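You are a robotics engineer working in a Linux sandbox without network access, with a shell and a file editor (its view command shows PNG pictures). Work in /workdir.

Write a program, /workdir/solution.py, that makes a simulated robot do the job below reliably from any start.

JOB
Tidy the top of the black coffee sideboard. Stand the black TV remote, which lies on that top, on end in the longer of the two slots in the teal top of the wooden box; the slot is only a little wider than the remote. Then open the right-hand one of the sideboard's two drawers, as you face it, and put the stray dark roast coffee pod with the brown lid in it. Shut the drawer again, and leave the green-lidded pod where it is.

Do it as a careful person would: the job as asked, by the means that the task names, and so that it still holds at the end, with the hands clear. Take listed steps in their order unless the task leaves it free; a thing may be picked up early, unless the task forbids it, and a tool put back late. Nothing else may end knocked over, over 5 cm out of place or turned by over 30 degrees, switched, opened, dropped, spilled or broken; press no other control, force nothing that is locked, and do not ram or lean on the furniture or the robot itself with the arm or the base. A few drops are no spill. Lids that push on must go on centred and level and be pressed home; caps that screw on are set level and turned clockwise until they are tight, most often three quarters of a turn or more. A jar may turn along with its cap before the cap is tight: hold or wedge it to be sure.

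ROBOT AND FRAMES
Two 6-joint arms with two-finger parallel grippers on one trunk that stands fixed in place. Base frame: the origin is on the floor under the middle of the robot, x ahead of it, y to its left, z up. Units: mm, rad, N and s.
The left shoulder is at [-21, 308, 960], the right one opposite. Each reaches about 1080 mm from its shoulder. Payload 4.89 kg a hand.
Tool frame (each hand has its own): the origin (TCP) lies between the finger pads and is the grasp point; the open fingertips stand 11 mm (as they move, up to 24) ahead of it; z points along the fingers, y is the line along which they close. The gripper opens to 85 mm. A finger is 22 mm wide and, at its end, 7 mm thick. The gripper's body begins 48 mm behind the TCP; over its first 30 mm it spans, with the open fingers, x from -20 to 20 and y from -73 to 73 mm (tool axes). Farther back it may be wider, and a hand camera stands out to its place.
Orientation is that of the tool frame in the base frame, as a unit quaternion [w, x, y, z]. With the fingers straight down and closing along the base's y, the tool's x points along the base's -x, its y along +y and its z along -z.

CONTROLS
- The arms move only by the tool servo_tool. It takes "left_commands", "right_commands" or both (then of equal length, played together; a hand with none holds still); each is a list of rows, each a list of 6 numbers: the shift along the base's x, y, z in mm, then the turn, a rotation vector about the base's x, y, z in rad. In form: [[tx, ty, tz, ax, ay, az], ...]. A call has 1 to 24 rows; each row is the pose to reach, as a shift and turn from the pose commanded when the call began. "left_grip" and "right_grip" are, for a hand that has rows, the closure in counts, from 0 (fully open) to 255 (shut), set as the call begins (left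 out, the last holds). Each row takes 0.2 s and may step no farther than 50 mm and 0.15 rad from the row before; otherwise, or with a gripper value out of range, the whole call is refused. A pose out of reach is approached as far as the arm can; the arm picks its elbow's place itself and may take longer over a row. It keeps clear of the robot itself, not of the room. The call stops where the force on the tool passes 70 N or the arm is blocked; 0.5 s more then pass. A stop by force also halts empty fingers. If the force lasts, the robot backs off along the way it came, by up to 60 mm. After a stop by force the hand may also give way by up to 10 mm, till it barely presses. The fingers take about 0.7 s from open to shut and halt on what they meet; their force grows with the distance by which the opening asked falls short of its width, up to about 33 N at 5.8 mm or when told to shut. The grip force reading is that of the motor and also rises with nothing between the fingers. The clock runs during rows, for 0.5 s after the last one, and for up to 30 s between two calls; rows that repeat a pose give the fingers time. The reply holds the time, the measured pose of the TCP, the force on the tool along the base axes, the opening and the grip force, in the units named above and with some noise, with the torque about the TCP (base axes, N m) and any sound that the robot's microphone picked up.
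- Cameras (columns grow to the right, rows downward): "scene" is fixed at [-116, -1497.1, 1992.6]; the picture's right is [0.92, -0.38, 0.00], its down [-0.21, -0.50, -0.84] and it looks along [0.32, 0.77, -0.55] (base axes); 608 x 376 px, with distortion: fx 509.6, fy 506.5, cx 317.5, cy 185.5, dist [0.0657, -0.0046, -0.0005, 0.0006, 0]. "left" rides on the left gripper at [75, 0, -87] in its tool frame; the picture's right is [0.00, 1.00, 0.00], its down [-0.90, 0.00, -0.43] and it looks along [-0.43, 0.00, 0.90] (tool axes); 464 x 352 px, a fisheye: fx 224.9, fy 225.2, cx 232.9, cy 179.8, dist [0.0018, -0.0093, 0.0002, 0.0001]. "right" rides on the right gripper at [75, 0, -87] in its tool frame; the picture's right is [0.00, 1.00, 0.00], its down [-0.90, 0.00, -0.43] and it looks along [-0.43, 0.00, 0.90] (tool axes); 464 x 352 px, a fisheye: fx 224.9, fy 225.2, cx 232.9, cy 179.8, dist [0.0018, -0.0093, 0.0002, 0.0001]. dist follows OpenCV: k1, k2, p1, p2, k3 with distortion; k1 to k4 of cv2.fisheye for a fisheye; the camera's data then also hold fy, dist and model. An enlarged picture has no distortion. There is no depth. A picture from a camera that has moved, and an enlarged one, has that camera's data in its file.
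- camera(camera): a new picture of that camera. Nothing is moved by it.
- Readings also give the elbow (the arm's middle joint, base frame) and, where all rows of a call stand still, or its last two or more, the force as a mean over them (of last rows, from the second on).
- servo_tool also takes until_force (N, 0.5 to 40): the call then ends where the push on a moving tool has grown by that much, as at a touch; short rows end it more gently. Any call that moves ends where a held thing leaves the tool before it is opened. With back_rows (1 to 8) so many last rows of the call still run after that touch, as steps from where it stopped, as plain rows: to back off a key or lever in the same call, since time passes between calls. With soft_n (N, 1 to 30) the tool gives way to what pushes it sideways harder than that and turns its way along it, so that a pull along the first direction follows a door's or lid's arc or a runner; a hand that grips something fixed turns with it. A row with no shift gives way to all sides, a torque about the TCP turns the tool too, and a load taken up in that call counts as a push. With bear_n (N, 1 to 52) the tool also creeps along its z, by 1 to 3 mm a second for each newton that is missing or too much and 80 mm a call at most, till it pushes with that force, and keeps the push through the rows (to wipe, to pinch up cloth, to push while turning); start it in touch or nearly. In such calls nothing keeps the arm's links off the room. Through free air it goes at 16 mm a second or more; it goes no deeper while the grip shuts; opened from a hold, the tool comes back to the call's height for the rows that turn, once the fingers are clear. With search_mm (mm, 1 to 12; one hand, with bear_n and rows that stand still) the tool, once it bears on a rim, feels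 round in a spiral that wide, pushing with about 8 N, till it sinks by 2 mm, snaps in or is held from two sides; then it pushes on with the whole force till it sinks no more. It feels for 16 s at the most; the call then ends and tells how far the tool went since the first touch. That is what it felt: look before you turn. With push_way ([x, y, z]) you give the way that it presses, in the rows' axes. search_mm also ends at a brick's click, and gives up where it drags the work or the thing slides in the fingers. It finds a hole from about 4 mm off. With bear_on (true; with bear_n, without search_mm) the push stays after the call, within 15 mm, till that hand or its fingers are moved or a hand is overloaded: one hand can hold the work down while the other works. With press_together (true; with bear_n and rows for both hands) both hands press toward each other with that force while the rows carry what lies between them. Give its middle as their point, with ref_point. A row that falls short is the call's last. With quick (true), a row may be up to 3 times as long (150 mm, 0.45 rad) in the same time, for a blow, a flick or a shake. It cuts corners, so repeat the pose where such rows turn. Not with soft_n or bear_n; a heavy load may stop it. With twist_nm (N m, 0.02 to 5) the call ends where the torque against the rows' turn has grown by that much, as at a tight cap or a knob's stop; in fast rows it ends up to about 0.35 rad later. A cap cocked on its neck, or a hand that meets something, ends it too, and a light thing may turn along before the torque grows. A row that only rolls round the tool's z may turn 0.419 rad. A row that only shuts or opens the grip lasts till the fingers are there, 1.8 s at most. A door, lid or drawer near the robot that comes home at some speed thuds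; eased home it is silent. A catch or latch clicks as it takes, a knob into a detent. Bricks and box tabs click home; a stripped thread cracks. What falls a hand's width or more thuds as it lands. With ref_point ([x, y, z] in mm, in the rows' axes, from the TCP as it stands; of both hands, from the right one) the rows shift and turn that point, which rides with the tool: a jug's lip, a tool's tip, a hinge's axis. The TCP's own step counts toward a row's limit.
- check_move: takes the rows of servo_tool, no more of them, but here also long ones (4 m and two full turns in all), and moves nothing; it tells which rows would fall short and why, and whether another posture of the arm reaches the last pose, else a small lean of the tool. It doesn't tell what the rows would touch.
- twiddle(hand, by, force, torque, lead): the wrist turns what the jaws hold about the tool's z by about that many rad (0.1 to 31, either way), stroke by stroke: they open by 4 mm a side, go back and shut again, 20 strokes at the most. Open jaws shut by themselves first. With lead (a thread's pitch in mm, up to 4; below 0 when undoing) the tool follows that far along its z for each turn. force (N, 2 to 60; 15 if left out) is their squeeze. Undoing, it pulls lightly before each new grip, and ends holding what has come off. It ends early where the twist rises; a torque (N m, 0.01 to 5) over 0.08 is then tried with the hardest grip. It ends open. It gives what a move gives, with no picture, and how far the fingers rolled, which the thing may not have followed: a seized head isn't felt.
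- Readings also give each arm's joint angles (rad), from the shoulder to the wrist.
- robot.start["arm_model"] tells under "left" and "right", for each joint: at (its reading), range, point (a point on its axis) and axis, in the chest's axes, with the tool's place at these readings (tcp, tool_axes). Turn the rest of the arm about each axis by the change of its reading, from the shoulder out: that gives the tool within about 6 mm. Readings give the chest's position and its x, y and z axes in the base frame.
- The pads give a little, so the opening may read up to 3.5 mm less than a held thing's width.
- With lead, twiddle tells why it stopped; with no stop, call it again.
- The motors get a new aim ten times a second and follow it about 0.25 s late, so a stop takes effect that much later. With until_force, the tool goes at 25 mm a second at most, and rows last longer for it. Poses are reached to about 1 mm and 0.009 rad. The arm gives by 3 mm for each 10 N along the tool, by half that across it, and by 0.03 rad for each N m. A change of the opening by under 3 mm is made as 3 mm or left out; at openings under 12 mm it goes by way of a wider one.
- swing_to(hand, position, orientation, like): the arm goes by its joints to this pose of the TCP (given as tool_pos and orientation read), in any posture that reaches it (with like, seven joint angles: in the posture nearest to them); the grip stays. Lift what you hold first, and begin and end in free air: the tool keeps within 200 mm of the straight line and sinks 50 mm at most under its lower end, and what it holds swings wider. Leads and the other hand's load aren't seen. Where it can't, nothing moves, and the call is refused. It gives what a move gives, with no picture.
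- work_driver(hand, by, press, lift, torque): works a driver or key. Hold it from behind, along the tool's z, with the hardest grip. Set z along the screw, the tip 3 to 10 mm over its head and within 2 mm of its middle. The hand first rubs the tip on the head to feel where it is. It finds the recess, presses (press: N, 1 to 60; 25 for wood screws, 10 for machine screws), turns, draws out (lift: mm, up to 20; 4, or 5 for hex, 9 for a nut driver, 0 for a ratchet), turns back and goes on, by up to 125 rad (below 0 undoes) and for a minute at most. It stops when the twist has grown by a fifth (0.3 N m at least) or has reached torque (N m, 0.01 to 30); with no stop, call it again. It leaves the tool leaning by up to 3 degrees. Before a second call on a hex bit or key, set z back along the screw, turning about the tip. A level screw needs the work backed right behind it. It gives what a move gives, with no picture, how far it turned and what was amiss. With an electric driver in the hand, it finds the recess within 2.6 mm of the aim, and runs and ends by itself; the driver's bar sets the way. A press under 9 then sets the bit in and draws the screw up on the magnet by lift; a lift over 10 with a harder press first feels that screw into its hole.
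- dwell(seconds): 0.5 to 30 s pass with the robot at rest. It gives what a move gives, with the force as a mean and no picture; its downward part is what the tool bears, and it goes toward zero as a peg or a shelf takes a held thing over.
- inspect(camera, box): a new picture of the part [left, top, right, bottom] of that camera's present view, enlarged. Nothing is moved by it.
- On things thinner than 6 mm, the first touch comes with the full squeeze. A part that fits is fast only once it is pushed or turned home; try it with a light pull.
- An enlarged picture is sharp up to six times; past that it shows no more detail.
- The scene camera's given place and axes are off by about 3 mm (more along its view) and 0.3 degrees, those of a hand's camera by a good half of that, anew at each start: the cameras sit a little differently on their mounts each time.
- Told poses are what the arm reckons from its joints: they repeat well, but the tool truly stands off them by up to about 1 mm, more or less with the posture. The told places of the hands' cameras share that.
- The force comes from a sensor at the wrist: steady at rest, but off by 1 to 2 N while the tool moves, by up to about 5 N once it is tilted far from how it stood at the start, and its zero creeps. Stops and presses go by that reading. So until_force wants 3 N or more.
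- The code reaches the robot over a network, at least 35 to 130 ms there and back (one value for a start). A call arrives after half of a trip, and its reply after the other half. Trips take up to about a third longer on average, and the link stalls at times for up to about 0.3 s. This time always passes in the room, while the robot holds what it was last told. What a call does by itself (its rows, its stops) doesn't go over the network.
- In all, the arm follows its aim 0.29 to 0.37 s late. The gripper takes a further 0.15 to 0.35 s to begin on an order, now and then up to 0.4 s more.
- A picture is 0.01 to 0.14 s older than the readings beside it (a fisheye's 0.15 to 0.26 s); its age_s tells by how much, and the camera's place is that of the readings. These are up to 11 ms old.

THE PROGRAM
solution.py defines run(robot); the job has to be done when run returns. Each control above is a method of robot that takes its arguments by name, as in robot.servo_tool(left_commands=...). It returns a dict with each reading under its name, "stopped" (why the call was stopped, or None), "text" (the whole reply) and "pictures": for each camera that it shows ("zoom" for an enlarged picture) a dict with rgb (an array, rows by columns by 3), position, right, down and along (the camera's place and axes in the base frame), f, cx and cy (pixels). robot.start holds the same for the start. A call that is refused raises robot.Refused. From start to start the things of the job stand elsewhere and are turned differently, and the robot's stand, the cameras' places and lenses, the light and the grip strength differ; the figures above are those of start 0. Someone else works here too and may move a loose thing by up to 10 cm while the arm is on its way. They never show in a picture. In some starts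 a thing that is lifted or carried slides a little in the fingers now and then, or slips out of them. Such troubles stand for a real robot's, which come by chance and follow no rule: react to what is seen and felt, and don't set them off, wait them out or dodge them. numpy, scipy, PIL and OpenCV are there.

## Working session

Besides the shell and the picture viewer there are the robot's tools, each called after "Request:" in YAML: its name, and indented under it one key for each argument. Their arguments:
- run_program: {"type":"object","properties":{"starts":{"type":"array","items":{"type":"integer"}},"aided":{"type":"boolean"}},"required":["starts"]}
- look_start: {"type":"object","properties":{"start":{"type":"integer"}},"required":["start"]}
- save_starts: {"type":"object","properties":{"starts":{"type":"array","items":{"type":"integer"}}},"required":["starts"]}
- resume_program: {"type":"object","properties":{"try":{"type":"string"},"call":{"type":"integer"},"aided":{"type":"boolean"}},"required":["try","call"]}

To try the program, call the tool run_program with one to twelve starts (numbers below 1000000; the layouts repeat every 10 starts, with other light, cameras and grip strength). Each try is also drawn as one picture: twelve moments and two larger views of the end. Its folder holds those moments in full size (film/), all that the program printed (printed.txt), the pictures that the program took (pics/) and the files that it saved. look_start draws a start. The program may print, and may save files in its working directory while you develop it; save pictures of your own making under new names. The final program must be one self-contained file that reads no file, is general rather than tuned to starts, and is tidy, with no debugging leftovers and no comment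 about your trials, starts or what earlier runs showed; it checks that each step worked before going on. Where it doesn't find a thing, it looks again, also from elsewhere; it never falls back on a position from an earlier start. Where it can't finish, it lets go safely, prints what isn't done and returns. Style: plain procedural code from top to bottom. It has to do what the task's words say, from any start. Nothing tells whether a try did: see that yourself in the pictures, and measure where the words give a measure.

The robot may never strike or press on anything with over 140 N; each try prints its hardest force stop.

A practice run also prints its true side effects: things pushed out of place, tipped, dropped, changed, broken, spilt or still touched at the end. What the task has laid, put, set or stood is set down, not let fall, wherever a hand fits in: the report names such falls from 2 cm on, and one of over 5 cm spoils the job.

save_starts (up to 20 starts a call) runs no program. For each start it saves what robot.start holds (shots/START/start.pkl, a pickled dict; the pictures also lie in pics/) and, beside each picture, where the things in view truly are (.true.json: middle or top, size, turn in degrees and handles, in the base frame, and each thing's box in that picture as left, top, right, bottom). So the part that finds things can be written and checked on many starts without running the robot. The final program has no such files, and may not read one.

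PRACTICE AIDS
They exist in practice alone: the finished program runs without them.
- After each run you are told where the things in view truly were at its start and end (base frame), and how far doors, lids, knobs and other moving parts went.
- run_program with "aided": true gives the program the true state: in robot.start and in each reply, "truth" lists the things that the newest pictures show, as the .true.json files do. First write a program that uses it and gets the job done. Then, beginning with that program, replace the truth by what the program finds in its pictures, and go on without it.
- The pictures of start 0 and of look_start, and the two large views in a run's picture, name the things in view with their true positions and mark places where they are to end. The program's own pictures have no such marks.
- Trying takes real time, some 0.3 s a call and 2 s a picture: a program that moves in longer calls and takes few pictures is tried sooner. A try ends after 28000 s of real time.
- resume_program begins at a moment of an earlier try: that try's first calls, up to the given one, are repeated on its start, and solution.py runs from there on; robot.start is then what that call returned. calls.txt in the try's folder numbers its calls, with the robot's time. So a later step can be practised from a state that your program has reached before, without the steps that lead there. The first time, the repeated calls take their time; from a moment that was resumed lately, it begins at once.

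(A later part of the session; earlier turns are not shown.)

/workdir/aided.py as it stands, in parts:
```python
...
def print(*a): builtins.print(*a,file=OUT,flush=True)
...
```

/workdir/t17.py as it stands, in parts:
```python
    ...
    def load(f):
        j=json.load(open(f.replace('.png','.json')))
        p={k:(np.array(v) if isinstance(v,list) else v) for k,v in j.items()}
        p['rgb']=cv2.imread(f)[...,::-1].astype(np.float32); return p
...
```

Request:
run_program:
  starts: [60,61,62,63,64,65,66,67,68,69]

```text
start 60: the program ran to its end; ended at 178 s after 106 calls; force stops 0; side effects: none; picture: runs/046_start60/film.png
truly, at the start (base frame, mm): tv remote middle [861.0, -319.0, 928.0], turned -23.0 degrees; long sorter hole top [630.0, -261.0, 926.0], turned 90.0 degrees; coffee pod drawer middle [645.0, -120.0, 802.0], slid to 0.0 (shut 0.0, open 288.0); dark roast coffee pod middle [534.0, -159.0, 941.0], turned -82.0 degrees; brew button middle [588.0, 15.0, 1114.0], slid to -0.0 (shut 0.0, open 2.0); cup size dial middle [575.0, -72.0, 1137.0], turned to 0.0 degrees (shut 0.0, open 100.0); shape sorter middle [630.0, -310.0, 958.0], turned 90.0 degrees; brewer lid middle [683.0, -30.0, 1200.0], turned to -0.0 degrees (shut 0.0, open 80.0); volume down button middle [855.0, -333.0, 938.0], slid to -0.0 (shut 0.0, open 2.0); pod coffee brewer middle [710.0, 32.0, 1050.0], turned -90.0 degrees; frother button middle [570.0, 310.0, 941.0], slid to -0.0 (shut 0.0, open 2.0); volume up button middle [867.0, -305.0, 938.0], slid to -0.0 (shut 0.0, open 2.0); brewer water tank middle [765.0, 115.0, 1042.0], turned -90.0 degrees
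truly, at the end (base frame, mm): tv remote middle [634.0, -261.0, 1012.0], turned 90.0 degrees; long sorter hole top [630.0, -261.0, 926.0], turned 90.0 degrees; coffee pod drawer middle [645.0, -120.0, 802.0], slid to -0.0 (shut 0.0, open 288.0); dark roast coffee pod middle [569.0, -87.0, 792.0], turned -26.0 degrees; volume down button middle [624.0, -261.0, 1027.0], slid to -0.0 (shut 0.0, open 2.0); cup size dial middle [575.0, -72.0, 1137.0], turned to 0.0 degrees (shut 0.0, open 100.0); brew button middle [588.0, 15.0, 1114.0], slid to -0.0 (shut 0.0, open 2.0); volume up button middle [624.0, -261.0, 997.0], slid to -0.0 (shut 0.0, open 2.0); shape sorter middle [630.0, -310.0, 958.0], turned 90.0 degrees; frother button middle [570.0, 310.0, 941.0], slid to -0.0 (shut 0.0, open 2.0); brewer lid middle [683.0, -30.0, 1200.0], turned to -0.0 degrees (shut 0.0, open 80.0); milk frother base middle [630.0, 310.0, 943.0], turned -90.0 degrees; brewer water tank middle [765.0, 115.0, 1042.0], turned -90.0 degrees; decaf coffee pod middle [570.0, 470.0, 941.0], turned -90.0 degrees; pod coffee brewer middle [710.0, 32.0, 1050.0], turned -90.0 degrees
truly, parts that move: coffee pod drawer slides from 0 (shut) to 288 (open) mm: 0 at the start, 0 to 208 on the way, -0 at the end; brew button slides from 0 (shut) to 2 (open) mm: -0 at the start, -0 to -0 on the way, -0 at the end; cup size dial turns from 0 (shut) to 100 (open) degrees: 0 at the start, 0 to 0 on the way, 0 at the end; brewer lid turns from 0 (shut) to 80 (open) degrees: -0 at the start, -0 to -0 on the way, -0 at the end; volume down button slides from 0 (shut) to 2 (open) mm: -0 at the start, -0 to -0 on the way, -0 at the end; frother button slides from 0 (shut) to 2 (open) mm: -0 at the start, -0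 to -0 on the way, -0 at the end; volume up button slides from 0 (shut) to 2 (open) mm: -0 at the start, -0 to -0 on the way, -0 at the end; remote power button slides from 0 (shut) to 2 (open) mm: -0 at the start, -0 to -0 on the way, -0 at the end

start 61: the program ran to its end; ended at 173 s after 105 calls; force stops 0; side effects: none; picture: runs/046_start61/film.png
truly, at the start (base frame, mm): tv remote middle [820.0, -315.0, 928.0], turned -132.0 degrees; coffee pod drawer middle [645.0, -120.0, 802.0], slid to 0.0 (shut 0.0, open 288.0); dark roast coffee pod middle [550.0, -157.0, 941.0], turned 59.0 degrees; brew button middle [588.0, 15.0, 1114.0], slid to -0.0 (shut 0.0, open 2.0); cup size dial middle [575.0, -72.0, 1137.0], turned to 0.0 degrees (shut 0.0, open 100.0); shape sorter middle [630.0, -310.0, 958.0], turned 90.0 degrees; brewer lid middle [683.0, -30.0, 1200.0], turned to -0.0 degrees (shut 0.0, open 80.0); pod coffee brewer middle [710.0, 32.0, 1050.0], turned -90.0 degrees; frother button middle [570.0, 310.0, 941.0], slid to -0.0 (shut 0.0, open 2.0); brewer water tank middle [765.0, 115.0, 1042.0], turned -90.0 degrees; milk frother base middle [630.0, 310.0, 943.0], turned -90.0 degrees; volume up button middle [831.0, -325.0, 938.0], slid to -0.0 (shut 0.0, open 2.0)
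truly, at the end (base frame, mm): tv remote middle [637.0, -263.0, 1012.0], turned -91.0 degrees; coffee pod drawer middle [645.0, -120.0, 802.0], slid to -0.0 (shut 0.0, open 288.0); dark roast coffee pod middle [565.0, -85.0, 792.0], turned 131.0 degrees; remote power button middle [628.0, -263.0, 1067.0], slid to -0.0 (shut 0.0, open 2.0); volume up button middle [628.0, -263.0, 1027.0], slid to -0.0 (shut 0.0, open 2.0); cup size dial middle [575.0, -72.0, 1137.0], turned to 0.0 degrees (shut 0.0, open 100.0); brew button middle [588.0, 15.0, 1114.0], slid to -0.0 (shut 0.0, open 2.0); volume down button middle [628.0, -263.0, 997.0], slid to -0.0 (shut 0.0, open 2.0); shape sorter middle [630.0, -310.0, 958.0], turned 90.0 degrees; frother button middle [570.0, 310.0, 941.0], slid to -0.0 (shut 0.0, open 2.0); brewer lid middle [683.0, -30.0, 1200.0], turned to -0.0 degrees (shut 0.0, open 80.0); milk frother base middle [630.0, 310.0, 943.0], turned -90.0 degrees; brewer water tank middle [765.0, 115.0, 1042.0], turned -90.0 degrees; decaf coffee pod middle [570.0, 470.0, 941.0], turned -90.0 degrees; pod coffee brewer middle [710.0, 32.0, 1050.0], turned -90.0 degrees
truly, parts that move: coffee pod drawer slides from 0 (shut) to 288 (open) mm: 0 at the start, 0 to 207.4 on the way, -0 at the end; brew button slides from 0 (shut) to 2 (open) mm: -0 at the start, -0 to -0 on the way, -0 at the end; cup size dial turns from 0 (shut) to 100 (open) degrees: 0 at the start, 0 to 0 on the way, 0 at the end; brewer lid turns from 0 (shut) to 80 (open) degrees: -0 at the start, -0 to -0 on the way, -0 at the end; frother button slides from 0 (shut) to 2 (open) mm: -0 at the start, -0 to -0 on the way, -0 at the end; volume up button slides from 0 (shut) to 2 (open) mm: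 -0 at the start, -0 to -0 on the way, -0 at the end; remote power button slides from 0 (shut) to 2 (open) mm: -0 at the start, -0 to -0 on the way, -0 at the end; volume down button slides from 0 (shut) to 2 (open) mm: -0 at the start, -0 to -0 on the way, -0 at the end

start 62: the program ran to its end; ended at 179 s after 109 calls; force stops 0; side effects: none; picture: runs/046_start62/film.png
truly, at the start (base frame, mm): tv remote middle [848.0, -202.0, 928.0], turned 109.0 degrees; coffee pod drawer middle [645.0, -120.0, 802.0], slid to 0.0 (shut 0.0, open 288.0); dark roast coffee pod middle [547.0, -162.0, 941.0], turned 154.0 degrees; brew button middle [588.0, 15.0, 1114.0], slid to -0.0 (shut 0.0, open 2.0); cup size dial middle [575.0, -72.0, 1137.0], turned to 0.0 degrees (shut 0.0, open 100.0); brewer lid middle [683.0, -30.0, 1200.0], turned to -0.0 degrees (shut 0.0, open 80.0); shape sorter middle [630.0, -310.0, 958.0], turned 90.0 degrees; pod coffee brewer middle [710.0, 32.0, 1050.0], turned -90.0 degrees; brewer water tank middle [765.0, 115.0, 1042.0], turned -90.0 degrees; frother button middle [570.0, 310.0, 941.0], slid to -0.0 (shut 0.0, open 2.0); milk frother base middle [630.0, 310.0, 943.0], turned -90.0 degrees
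truly, at the end (base frame, mm): tv remote middle [629.0, -262.0, 1012.0], turned -90.0 degrees; coffee pod drawer middle [645.0, -120.0, 802.0], slid to -0.0 (shut 0.0, open 288.0); dark roast coffee pod middle [576.0, -88.0, 792.0], turned -146.0 degrees; remote power button middle [620.0, -262.0, 1067.0], slid to -0.0 (shut 0.0, open 2.0); volume up button middle [620.0, -262.0, 1027.0], slid to -0.0 (shut 0.0, open 2.0); cup size dial middle [575.0, -72.0, 1137.0], turned to 0.0 degrees (shut 0.0, open 100.0); brew button middle [588.0, 15.0, 1114.0], slid to -0.0 (shut 0.0, open 2.0); volume down button middle [620.0, -262.0, 997.0], slid to -0.0 (shut 0.0, open 2.0); shape sorter middle [630.0, -310.0, 958.0], turned 90.0 degrees; frother button middle [570.0, 310.0, 941.0], slid to -0.0 (shut 0.0, open 2.0); brewer lid middle [683.0, -30.0, 1200.0], turned to -0.0 degrees (shut 0.0, open 80.0); milk frother base middle [630.0, 310.0, 943.0], turned -90.0 degrees; brewer water tank middle [765.0, 115.0, 1042.0], turned -90.0 degrees; decaf coffee pod middle [570.0, 470.0, 941.0], turned -90.0 degrees; pod coffee brewer middle [710.0, 32.0, 1050.0], turned -90.0 degrees
truly, parts that move: coffee pod drawer slides from 0 (shut) to 288 (open) mm: 0 at the start, 0 to 205.9 on the way, -0 at the end; brew button slides from 0 (shut) to 2 (open) mm: -0 at the start, -0 to -0 on the way, -0 at the end; cup size dial turns from 0 (shut) to 100 (open) degrees: 0 at the start, 0 to 0 on the way, 0 at the end; brewer lid turns from 0 (shut) to 80 (open) degrees: -0 at the start, -0 to -0 on the way, -0 at the end; frother button slides from 0 (shut) to 2 (open) mm: -0 at the start, -0 to -0 on the way, -0 at the end; remote power button slides from 0 (shut) to 2 (open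) mm: -0 at the start, -0 to -0 on the way, -0 at the end; volume up button slides from 0 (shut) to 2 (open) mm: -0 at the start, -0 to -0 on the way, -0 at the end; volume down button slides from 0 (shut) to 2 (open) mm: -0 at the start, -0 to -0 on the way, -0 at the end

start 63: the program ran to its end; ended at 178 s after 105 calls; force stops 0; side effects: none; picture: runs/046_start63/film.png
truly, at the start (base frame, mm): tv remote middle [831.0, -317.0, 928.0], turned -176.0 degrees; coffee pod drawer middle [645.0, -120.0, 802.0], slid to 0.0 (shut 0.0, open 288.0); dark roast coffee pod middle [550.0, -200.0, 941.0], turned -90.0 degrees; brew button middle [588.0, 15.0, 1114.0], slid to -0.0 (shut 0.0, open 2.0); cup size dial middle [575.0, -72.0, 1137.0], turned to 0.0 degrees (shut 0.0, open 100.0); brewer lid middle [683.0, -30.0, 1200.0], turned to -0.0 degrees (shut 0.0, open 80.0); shape sorter middle [630.0, -310.0, 958.0], turned 90.0 degrees; pod coffee brewer middle [710.0, 32.0, 1050.0], turned -90.0 degrees; brewer water tank middle [765.0, 115.0, 1042.0], turned -90.0 degrees; frother button middle [570.0, 310.0, 941.0], slid to -0.0 (shut 0.0, open 2.0); remote power button middle [835.0, -372.0, 938.0], slid to -0.0 (shut 0.0, open 2.0); milk frother base middle [630.0, 310.0, 943.0], turned -90.0 degrees; volume up button middle [832.0, -332.0, 938.0], slid to -0.0 (shut 0.0, open 2.0); volume down button middle [830.0, -302.0, 938.0], slid to -0.0 (shut 0.0, open 2.0)
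truly, at the end (base frame, mm): tv remote middle [630.0, -263.0, 1012.0], turned -90.0 degrees; coffee pod drawer middle [645.0, -120.0, 802.0], slid to -0.0 (shut 0.0, open 288.0); dark roast coffee pod middle [573.0, -88.0, 792.0], turned -30.0 degrees; remote power button middle [621.0, -263.0, 1067.0], slid to -0.0 (shut 0.0, open 2.0); volume up button middle [621.0, -263.0, 1027.0], slid to -0.0 (shut 0.0, open 2.0); cup size dial middle [575.0, -72.0, 1137.0], turned to 0.0 degrees (shut 0.0, open 100.0); brew button middle [588.0, 15.0, 1114.0], slid to -0.0 (shut 0.0, open 2.0); volume down button middle [621.0, -263.0, 997.0], slid to -0.0 (shut 0.0, open 2.0); shape sorter middle [630.0, -310.0, 958.0], turned 90.0 degrees; frother button middle [570.0, 310.0, 941.0], slid to -0.0 (shut 0.0, open 2.0); brewer lid middle [683.0, -30.0, 1200.0], turned to -0.0 degrees (shut 0.0, open 80.0); milk frother base middle [630.0, 310.0, 943.0], turned -90.0 degrees; brewer water tank middle [765.0, 115.0, 1042.0], turned -90.0 degrees; decaf coffee pod middle [570.0, 470.0, 941.0], turned -90.0 degrees; pod coffee brewer middle [710.0, 32.0, 1050.0], turned -90.0 degrees
truly, parts that move: coffee pod drawer slides from 0 (shut) to 288 (open) mm: 0 at the start, 0 to 205.8 on the way, -0 at the end; brew button slides from 0 (shut) to 2 (open) mm: -0 at the start, -0 to -0 on the way, -0 at the end; cup size dial turns from 0 (shut) to 100 (open) degrees: 0 at the start, 0 to 0 on the way, 0 at the end; brewer lid turns from 0 (shut) to 80 (open) degrees: -0 at the start, -0 to -0 on the way, -0 at the end; frother button slides from 0 (shut) to 2 (open) mm: -0 at the start, -0 to -0 on the way, -0 at the end; remote power button slides from 0 (shut) to 2 (open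) mm: -0 at the start, -0 to -0 on the way, -0 at the end; volume up button slides from 0 (shut) to 2 (open) mm: -0 at the start, -0 to -0 on the way, -0 at the end; volume down button slides from 0 (shut) to 2 (open) mm: -0 at the start, -0 to -0 on the way, -0 at the end

start 64: the program ran to its end; ended at 182 s after 106 calls; force stops 0; side effects: none; picture: runs/046_start64/film.png
truly, at the start (base frame, mm): tv remote middle [804.0, -231.0, 928.0], turned 133.0 degrees; coffee pod drawer middle [645.0, -120.0, 802.0], slid to 0.0 (shut 0.0, open 288.0); dark roast coffee pod middle [565.0, -161.0, 941.0], turned 59.0 degrees; cup size dial middle [575.0, -72.0, 1137.0], turned to 0.0 degrees (shut 0.0, open 100.0); brew button middle [588.0, 15.0, 1114.0], slid to -0.0 (shut 0.0, open 2.0); brewer lid middle [683.0, -30.0, 1200.0], turned to -0.0 degrees (shut 0.0, open 80.0); shape sorter middle [630.0, -310.0, 958.0], turned 90.0 degrees; pod coffee brewer middle [710.0, 32.0, 1050.0], turned -90.0 degrees; brewer water tank middle [765.0, 115.0, 1042.0], turned -90.0 degrees; frother button middle [570.0, 310.0, 941.0], slid to -0.0 (shut 0.0, open 2.0)
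truly, at the end (base frame, mm): tv remote middle [629.0, -263.0, 1012.0], turned -89.0 degrees; coffee pod drawer middle [645.0, -120.0, 802.0], slid to -0.0 (shut 0.0, open 288.0); dark roast coffee pod middle [575.0, -89.0, 792.0], turned 145.0 degrees; remote power button middle [620.0, -263.0, 1067.0], slid to -0.0 (shut 0.0, open 2.0); volume up button middle [620.0, -263.0, 1027.0], slid to -0.0 (shut 0.0, open 2.0); cup size dial middle [575.0, -72.0, 1137.0], turned to 0.0 degrees (shut 0.0, open 100.0); brew button middle [588.0, 15.0, 1114.0], slid to -0.0 (shut 0.0, open 2.0); volume down button middle [620.0, -263.0, 997.0], slid to -0.0 (shut 0.0, open 2.0); shape sorter middle [630.0, -310.0, 958.0], turned 90.0 degrees; frother button middle [570.0, 310.0, 941.0], slid to -0.0 (shut 0.0, open 2.0); brewer lid middle [683.0, -30.0, 1200.0], turned to -0.0 degrees (shut 0.0, open 80.0); milk frother base middle [630.0, 310.0, 943.0], turned -90.0 degrees; brewer water tank middle [765.0, 115.0, 1042.0], turned -90.0 degrees; decaf coffee pod middle [570.0, 470.0, 941.0], turned -90.0 degrees; pod coffee brewer middle [710.0, 32.0, 1050.0], turned -90.0 degrees
truly, parts that move: coffee pod drawer slides from 0 (shut) to 288 (open) mm: 0 at the start, 0 to 209.6 on the way, -0 at the end; cup size dial turns from 0 (shut) to 100 (open) degrees: 0 at the start, 0 to 0 on the way, 0 at the end; brew button slides from 0 (shut) to 2 (open) mm: -0 at the start, -0 to -0 on the way, -0 at the end; brewer lid turns from 0 (shut) to 80 (open) degrees: -0 at the start, -0 to -0 on the way, -0 at the end; frother button slides from 0 (shut) to 2 (open) mm: -0 at the start, -0 to -0 on the way, -0 at the end; remote power button slides from 0 (shut) to 2 (open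) mm: -0 at the start, -0 to -0 on the way, -0 at the end; volume up button slides from 0 (shut) to 2 (open) mm: -0 at the start, -0 to -0 on the way, -0 at the end; volume down button slides from 0 (shut) to 2 (open) mm: -0 at the start, -0 to -0 on the way, -0 at the end

start 65: the program ran to its end; ended at 172 s after 106 calls; force stops 0; side effects: none; picture: runs/046_start65/film.png
truly, at the start (base frame, mm): tv remote middle [799.0, -231.0, 928.0], turned 54.0 degrees; coffee pod drawer middle [645.0, -120.0, 802.0], slid to 0.0 (shut 0.0, open 288.0); dark roast coffee pod middle [550.0, -200.0, 941.0], turned -90.0 degrees; brew button middle [588.0, 15.0, 1114.0], slid to -0.0 (shut 0.0, open 2.0); cup size dial middle [575.0, -72.0, 1137.0], turned to 0.0 degrees (shut 0.0, open 100.0); shape sorter middle [630.0, -310.0, 958.0], turned 90.0 degrees; brewer lid middle [683.0, -30.0, 1200.0], turned to -0.0 degrees (shut 0.0, open 80.0); pod coffee brewer middle [710.0, 32.0, 1050.0], turned -90.0 degrees; remote power button middle [754.0, -199.0, 938.0], slid to -0.0 (shut 0.0, open 2.0); volume up button middle [787.0, -222.0, 938.0], slid to -0.0 (shut 0.0, open 2.0); brewer water tank middle [765.0, 115.0, 1042.0], turned -90.0 degrees; volume down button middle [811.0, -240.0, 938.0], slid to -0.0 (shut 0.0, open 2.0); frother button middle [570.0, 310.0, 941.0], slid to -0.0 (shut 0.0, open 2.0)
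truly, at the end (base frame, mm): tv remote middle [629.0, -263.0, 1012.0], turned -90.0 degrees; coffee pod drawer middle [645.0, -120.0, 802.0], slid to -0.0 (shut 0.0, open 288.0); dark roast coffee pod middle [575.0, -87.0, 792.0], turned -30.0 degrees; remote power button middle [619.0, -263.0, 1067.0], slid to -0.0 (shut 0.0, open 2.0); volume up button middle [619.0, -263.0, 1027.0], slid to -0.0 (shut 0.0, open 2.0); cup size dial middle [575.0, -72.0, 1137.0], turned to 0.0 degrees (shut 0.0, open 100.0); brew button middle [588.0, 15.0, 1114.0], slid to -0.0 (shut 0.0, open 2.0); volume down button middle [619.0, -263.0, 997.0], slid to -0.0 (shut 0.0, open 2.0); shape sorter middle [630.0, -310.0, 958.0], turned 90.0 degrees; frother button middle [570.0, 310.0, 941.0], slid to -0.0 (shut 0.0, open 2.0); brewer lid middle [683.0, -30.0, 1200.0], turned to -0.0 degrees (shut 0.0, open 80.0); milk frother base middle [630.0, 310.0, 943.0], turned -90.0 degrees; brewer water tank middle [765.0, 115.0, 1042.0], turned -90.0 degrees; decaf coffee pod middle [570.0, 470.0, 941.0], turned -90.0 degrees; pod coffee brewer middle [710.0, 32.0, 1050.0], turned -90.0 degrees
truly, parts that move: coffee pod drawer slides from 0 (shut) to 288 (open) mm: 0 at the start, 0 to 207.8 on the way, -0 at the end; brew button slides from 0 (shut) to 2 (open) mm: -0 at the start, -0 to -0 on the way, -0 at the end; cup size dial turns from 0 (shut) to 100 (open) degrees: 0 at the start, 0 to 0 on the way, 0 at the end; brewer lid turns from 0 (shut) to 80 (open) degrees: -0 at the start, -0 to -0 on the way, -0 at the end; remote power button slides from 0 (shut) to 2 (open) mm: -0 at the start, -0 to -0 on the way, -0 at the end; volume up button slides from 0 (shut) to 2 (open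) mm: -0 at the start, -0 to -0 on the way, -0 at the end; volume down button slides from 0 (shut) to 2 (open) mm: -0 at the start, -0 to -0 on the way, -0 at the end; frother button slides from 0 (shut) to 2 (open) mm: -0 at the start, -0 to -0 on the way, -0 at the end

start 66: the program ran to its end; ended at 179 s after 105 calls; force stops 0; side effects: none; picture: runs/046_start66/film.png
truly, at the start (base frame, mm): tv remote middle [823.0, -243.0, 928.0], turned -70.0 degrees; coffee pod drawer middle [645.0, -120.0, 802.0], slid to 0.0 (shut 0.0, open 288.0); dark roast coffee pod middle [572.0, -165.0, 941.0], turned -117.0 degrees; cup size dial middle [575.0, -72.0, 1137.0], turned to 0.0 degrees (shut 0.0, open 100.0); brew button middle [588.0, 15.0, 1114.0], slid to -0.0 (shut 0.0, open 2.0); brewer lid middle [683.0, -30.0, 1200.0], turned to -0.0 degrees (shut 0.0, open 80.0); shape sorter middle [630.0, -310.0, 958.0], turned 90.0 degrees; pod coffee brewer middle [710.0, 32.0, 1050.0], turned -90.0 degrees; brewer water tank middle [765.0, 115.0, 1042.0], turned -90.0 degrees; frother button middle [570.0, 310.0, 941.0], slid to -0.0 (shut 0.0, open 2.0)
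truly, at the end (base frame, mm): tv remote middle [630.0, -264.0, 1012.0], turned -90.0 degrees; coffee pod drawer middle [645.0, -120.0, 802.0], slid to -0.0 (shut 0.0, open 288.0); dark roast coffee pod middle [570.0, -90.0, 792.0], turned -42.0 degrees; remote power button middle [621.0, -264.0, 1067.0], slid to -0.0 (shut 0.0, open 2.0); volume up button middle [621.0, -264.0, 1027.0], slid to -0.0 (shut 0.0, open 2.0); cup size dial middle [575.0, -72.0, 1137.0], turned to 0.0 degrees (shut 0.0, open 100.0); brew button middle [588.0, 15.0, 1114.0], slid to -0.0 (shut 0.0, open 2.0); volume down button middle [621.0, -264.0, 997.0], slid to -0.0 (shut 0.0, open 2.0); shape sorter middle [630.0, -310.0, 958.0], turned 90.0 degrees; frother button middle [570.0, 310.0, 941.0], slid to -0.0 (shut 0.0, open 2.0); brewer lid middle [683.0, -30.0, 1200.0], turned to -0.0 degrees (shut 0.0, open 80.0); milk frother base middle [630.0, 310.0, 943.0], turned -90.0 degrees; brewer water tank middle [765.0, 115.0, 1042.0], turned -90.0 degrees; decaf coffee pod middle [570.0, 470.0, 941.0], turned -90.0 degrees; pod coffee brewer middle [710.0, 32.0, 1050.0], turned -90.0 degrees
truly, parts that move: coffee pod drawer slides from 0 (shut) to 288 (open) mm: 0 at the start, 0 to 206.8 on the way, -0 at the end; cup size dial turns from 0 (shut) to 100 (open) degrees: 0 at the start, 0 to 0 on the way, 0 at the end; brew button slides from 0 (shut) to 2 (open) mm: -0 at the start, -0 to -0 on the way, -0 at the end; brewer lid turns from 0 (shut) to 80 (open) degrees: -0 at the start, -0 to -0 on the way, -0 at the end; frother button slides from 0 (shut) to 2 (open) mm: -0 at the start, -0 to -0 on the way, -0 at the end; volume down button slides from 0 (shut) to 2 (open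) mm: -0 at the start, -0 to -0 on the way, -0 at the end; volume up button slides from 0 (shut) to 2 (open) mm: -0 at the start, -0 to -0 on the way, -0 at the end; remote power button slides from 0 (shut) to 2 (open) mm: -0 at the start, -0 to -0 on the way, -0 at the end

start 67: the program ran to its end; ended at 167 s after 105 calls; force stops 0; side effects: none; picture: runs/046_start67/film.png
truly, at the start (base frame, mm): tv remote middle [808.0, -303.0, 928.0], turned 27.0 degrees; coffee pod drawer middle [645.0, -120.0, 802.0], slid to 0.0 (shut 0.0, open 288.0); dark roast coffee pod middle [526.0, -173.0, 941.0], turned -89.0 degrees; cup size dial middle [575.0, -72.0, 1137.0], turned to 0.0 degrees (shut 0.0, open 100.0); brew button middle [588.0, 15.0, 1114.0], slid to -0.0 (shut 0.0, open 2.0); shape sorter middle [630.0, -310.0, 958.0], turned 90.0 degrees; brewer lid middle [683.0, -30.0, 1200.0], turned to -0.0 degrees (shut 0.0, open 80.0); volume down button middle [815.0, -316.0, 938.0], slid to -0.0 (shut 0.0, open 2.0); pod coffee brewer middle [710.0, 32.0, 1050.0], turned -90.0 degrees; brewer water tank middle [765.0, 115.0, 1042.0], turned -90.0 degrees; frother button middle [570.0, 310.0, 941.0], slid to -0.0 (shut 0.0, open 2.0)
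truly, at the end (base frame, mm): tv remote middle [629.0, -261.0, 1012.0], turned -90.0 degrees; coffee pod drawer middle [645.0, -120.0, 802.0], slid to -0.0 (shut 0.0, open 288.0); dark roast coffee pod middle [577.0, -87.0, 792.0], turned -105.0 degrees; remote power button middle [620.0, -261.0, 1067.0], slid to -0.0 (shut 0.0, open 2.0); volume up button middle [620.0, -261.0, 1027.0], slid to -0.0 (shut 0.0, open 2.0); cup size dial middle [575.0, -72.0, 1137.0], turned to 0.0 degrees (shut 0.0, open 100.0); brew button middle [588.0, 15.0, 1114.0], slid to -0.0 (shut 0.0, open 2.0); volume down button middle [620.0, -261.0, 997.0], slid to -0.0 (shut 0.0, open 2.0); shape sorter middle [630.0, -310.0, 958.0], turned 90.0 degrees; frother button middle [570.0, 310.0, 941.0], slid to -0.0 (shut 0.0, open 2.0); brewer lid middle [683.0, -30.0, 1200.0], turned to -0.0 degrees (shut 0.0, open 80.0); milk frother base middle [630.0, 310.0, 943.0], turned -90.0 degrees; brewer water tank middle [765.0, 115.0, 1042.0], turned -90.0 degrees; decaf coffee pod middle [570.0, 470.0, 941.0], turned -90.0 degrees; pod coffee brewer middle [710.0, 32.0, 1050.0], turned -90.0 degrees
truly, parts that move: coffee pod drawer slides from 0 (shut) to 288 (open) mm: 0 at the start, 0 to 208.1 on the way, -0 at the end; cup size dial turns from 0 (shut) to 100 (open) degrees: 0 at the start, 0 to 0 on the way, 0 at the end; brew button slides from 0 (shut) to 2 (open) mm: -0 at the start, -0 to -0 on the way, -0 at the end; brewer lid turns from 0 (shut) to 80 (open) degrees: -0 at the start, -0 to -0 on the way, -0 at the end; volume down button slides from 0 (shut) to 2 (open) mm: -0 at the start, -0 to -0 on the way, -0 at the end; frother button slides from 0 (shut) to 2 (open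) mm: -0 at the start, -0 to -0 on the way, -0 at the end; remote power button slides from 0 (shut) to 2 (open) mm: -0 at the start, -0 to -0 on the way, -0 at the end; volume up button slides from 0 (shut) to 2 (open) mm: -0 at the start, -0 to -0 on the way, -0 at the end

start 68: the program ran to its end; ended at 189 s after 106 calls; force stops 0; side effects: none; picture: runs/046_start68/film.png
truly, at the start (base frame, mm): tv remote middle [845.0, -256.0, 928.0], turned 60.0 degrees; coffee pod drawer middle [645.0, -120.0, 802.0], slid to 0.0 (shut 0.0, open 288.0); dark roast coffee pod middle [579.0, -150.0, 941.0], turned 95.0 degrees; brew button middle [588.0, 15.0, 1114.0], slid to -0.0 (shut 0.0, open 2.0); brewer lid middle [683.0, -30.0, 1200.0], turned to -0.0 degrees (shut 0.0, open 80.0); shape sorter middle [630.0, -310.0, 958.0], turned 90.0 degrees; pod coffee brewer middle [710.0, 32.0, 1050.0], turned -90.0 degrees; brewer water tank middle [765.0, 115.0, 1042.0], turned -90.0 degrees; frother button middle [570.0, 310.0, 941.0], slid to -0.0 (shut 0.0, open 2.0); milk frother base middle [630.0, 310.0, 943.0], turned -90.0 degrees; volume up button middle [832.0, -248.0, 938.0], slid to -0.0 (shut 0.0, open 2.0); volume down button middle [858.0, -264.0, 938.0], slid to -0.0 (shut 0.0, open 2.0)
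truly, at the end (base frame, mm): tv remote middle [631.0, -262.0, 1012.0], turned -90.0 degrees; coffee pod drawer middle [645.0, -120.0, 802.0], slid to -0.0 (shut 0.0, open 288.0); dark roast coffee pod middle [568.0, -155.0, 792.0], turned -170.0 degrees; remote power button middle [622.0, -262.0, 1067.0], slid to -0.0 (shut 0.0, open 2.0); volume up button middle [622.0, -262.0, 1027.0], slid to -0.0 (shut 0.0, open 2.0); brew button middle [588.0, 15.0, 1114.0], slid to -0.0 (shut 0.0, open 2.0); volume down button middle [622.0, -262.0, 997.0], slid to -0.0 (shut 0.0, open 2.0); shape sorter middle [630.0, -310.0, 958.0], turned 90.0 degrees; frother button middle [570.0, 310.0, 941.0], slid to -0.0 (shut 0.0, open 2.0); brewer lid middle [683.0, -30.0, 1200.0], turned to -0.0 degrees (shut 0.0, open 80.0); milk frother base middle [630.0, 310.0, 943.0], turned -90.0 degrees; brewer water tank middle [765.0, 115.0, 1042.0], turned -90.0 degrees; decaf coffee pod middle [570.0, 470.0, 941.0], turned -90.0 degrees; pod coffee brewer middle [710.0, 32.0, 1050.0], turned -90.0 degrees
truly, parts that move: coffee pod drawer slides from 0 (shut) to 288 (open) mm: 0 at the start, 0 to 206.4 on the way, -0 at the end; brew button slides from 0 (shut) to 2 (open) mm: -0 at the start, -0 to -0 on the way, -0 at the end; brewer lid turns from 0 (shut) to 80 (open) degrees: -0 at the start, -0 to -0 on the way, -0 at the end; frother button slides from 0 (shut) to 2 (open) mm: -0 at the start, -0 to -0 on the way, -0 at the end; volume up button slides from 0 (shut) to 2 (open) mm: -0 at the start, -0 to -0 on the way, -0 at the end; volume down button slides from 0 (shut) to 2 (open) mm: -0 at the start, -0 to -0 on the way, -0 at the end; remote power button slides from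 0 (shut) to 2 (open) mm: -0 at the start, -0 to -0 on the way, -0 at the end; cup size dial turns from 0 (shut) to 100 (open) degrees: 0 at the start, 0 to 0 on the way, 0 at the end

start 69: the program ran to its end; ended at 178 s after 105 calls; force stops 0; side effects: none; picture: runs/046_start69/film.png
truly, at the start (base frame, mm): tv remote middle [824.0, -239.0, 928.0], turned -12.0 degrees; coffee pod drawer middle [645.0, -120.0, 802.0], slid to 0.0 (shut 0.0, open 288.0); dark roast coffee pod middle [535.0, -159.0, 941.0], turned 43.0 degrees; cup size dial middle [575.0, -72.0, 1137.0], turned to 0.0 degrees (shut 0.0, open 100.0); brew button middle [588.0, 15.0, 1114.0], slid to -0.0 (shut 0.0, open 2.0); shape sorter middle [630.0, -310.0, 958.0], turned 90.0 degrees; brewer lid middle [683.0, -30.0, 1200.0], turned to -0.0 degrees (shut 0.0, open 80.0); pod coffee brewer middle [710.0, 32.0, 1050.0], turned -90.0 degrees; volume down button middle [821.0, -254.0, 938.0], slid to -0.0 (shut 0.0, open 2.0); volume up button middle [827.0, -224.0, 938.0], slid to -0.0 (shut 0.0, open 2.0); brewer water tank middle [765.0, 115.0, 1042.0], turned -90.0 degrees; remote power button middle [835.0, -185.0, 938.0], slid to -0.0 (shut 0.0, open 2.0); frother button middle [570.0, 310.0, 941.0], slid to -0.0 (shut 0.0, open 2.0)
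truly, at the end (base frame, mm): tv remote middle [628.0, -264.0, 1012.0], turned -89.0 degrees; coffee pod drawer middle [645.0, -120.0, 802.0], slid to -0.0 (shut 0.0, open 288.0); dark roast coffee pod middle [566.0, -155.0, 792.0], turned 98.0 degrees; remote power button middle [619.0, -264.0, 1067.0], slid to -0.0 (shut 0.0, open 2.0); volume up button middle [619.0, -264.0, 1027.0], slid to -0.0 (shut 0.0, open 2.0); cup size dial middle [575.0, -72.0, 1137.0], turned to 0.0 degrees (shut 0.0, open 100.0); volume down button middle [619.0, -264.0, 997.0], slid to -0.0 (shut 0.0, open 2.0); brew button middle [588.0, 15.0, 1114.0], slid to -0.0 (shut 0.0, open 2.0); shape sorter middle [630.0, -310.0, 958.0], turned 90.0 degrees; frother button middle [570.0, 310.0, 941.0], slid to -0.0 (shut 0.0, open 2.0); brewer lid middle [683.0, -30.0, 1200.0], turned to -0.0 degrees (shut 0.0, open 80.0); milk frother base middle [630.0, 310.0, 943.0], turned -90.0 degrees; brewer water tank middle [765.0, 115.0, 1042.0], turned -90.0 degrees; decaf coffee pod middle [570.0, 470.0, 941.0], turned -90.0 degrees; pod coffee brewer middle [710.0, 32.0, 1050.0], turned -90.0 degrees
truly, parts that move: coffee pod drawer slides from 0 (shut) to 288 (open) mm: 0 at the start, 0 to 209.4 on the way, -0 at the end; cup size dial turns from 0 (shut) to 100 (open) degrees: 0 at the start, 0 to 0 on the way, 0 at the end; brew button slides from 0 (shut) to 2 (open) mm: -0 at the start, -0 to -0 on the way, -0 at the end; brewer lid turns from 0 (shut) to 80 (open) degrees: -0 at the start, -0 to -0 on the way, -0 at the end; volume down button slides from 0 (shut) to 2 (open) mm: -0 at the start, -0 to -0 on the way, -0 at the end; volume up button slides from 0 (shut) to 2 (open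) mm: -0 at the start, -0 to -0 on the way, -0 at the end; remote power button slides from 0 (shut) to 2 (open) mm: -0 at the start, -0 to -0 on the way, -0 at the end; frother button slides from 0 (shut) to 2 (open) mm: -0 at the start, -0 to -0 on the way, -0 at the end
```

```bash
cd /workdir && cat runs/046_start6*/printed.txt; python3 - <<'EOF'
from PIL import Image
import glob
W=Image.new('RGB',(5*320,2*2*200))
for i,s in enumerate(range(60,70)):
    f=sorted(glob.glob(f'/workdir/runs/046_start{s}/film/*.png'))
    for j,k in enumerate((9,11)):
        im=Image.open(f[k]).convert('RGB')
        W.paste(im.resize((320,200)),((i%5)*320,((i//5)*2+j)*200))
W.save('/workdir/pics/end046.png')
EOF
for s in 61 62; do awk '{printf "%s", substr($4,1,1)}' runs/046_start$s/calls.txt; echo; done; python3 - <<'EOF'
import json,glob,numpy as np
for f in sorted(glob.glob('/workdir/runs/046_start62/pics/*right.json')):
    d=json.load(open(f)); print(f[-14:-11], np.round(d['position']).astype(int).tolist(), end='; ')
EOF
```

```text
ssdcsdcssdcsdcsdcsdcsdcssdcsdcssdcsdcsdcsssssssdcsdcsdcssdcsssssssdcsdcsdcssdcsdcsssssssssdcssdcssssssdcs
ssdcsdcssdcsdcsdcsdcsdcssdcsdcsdcssdcssdcsdcsssssssdcsdcsdcssdcsssssssdcsdcsdcssdcsdcsssssssssdcssdcssssssdcs
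000 [387, -392, 1291]; 004 [355, -280, 1267]; 008 [623, -310, 1227]; 013 [278, -100, 1065]; 016 [343, -122, 940]; 020 [440, -190, 1212]; 023 [625, -311, 1224]; 027 [706, -262, 1220]; 032 [881, -191, 1112]; 035 [880, -190, 1121]; 039 [880, -189, 1060]; 043 [881, -190, 1030]; 048 [758, -262, 1051]; 052 [527, -262, 1077]; 064 [540, -312, 1274]; 067 [646, -332, 1273]; 071 [606, -202, 1275]; 076 [343, -122, 940]; 088 [135, -122, 939]; 092 [440, -191, 1211]; 095 [345, -121, 1092]; 100 [520, -110, 1154]; 103 [516, -110, 1094]; 117 [344, -121, 1092]; 121 [138, -121, 941]; 131 [344, -122, 939]; 
```

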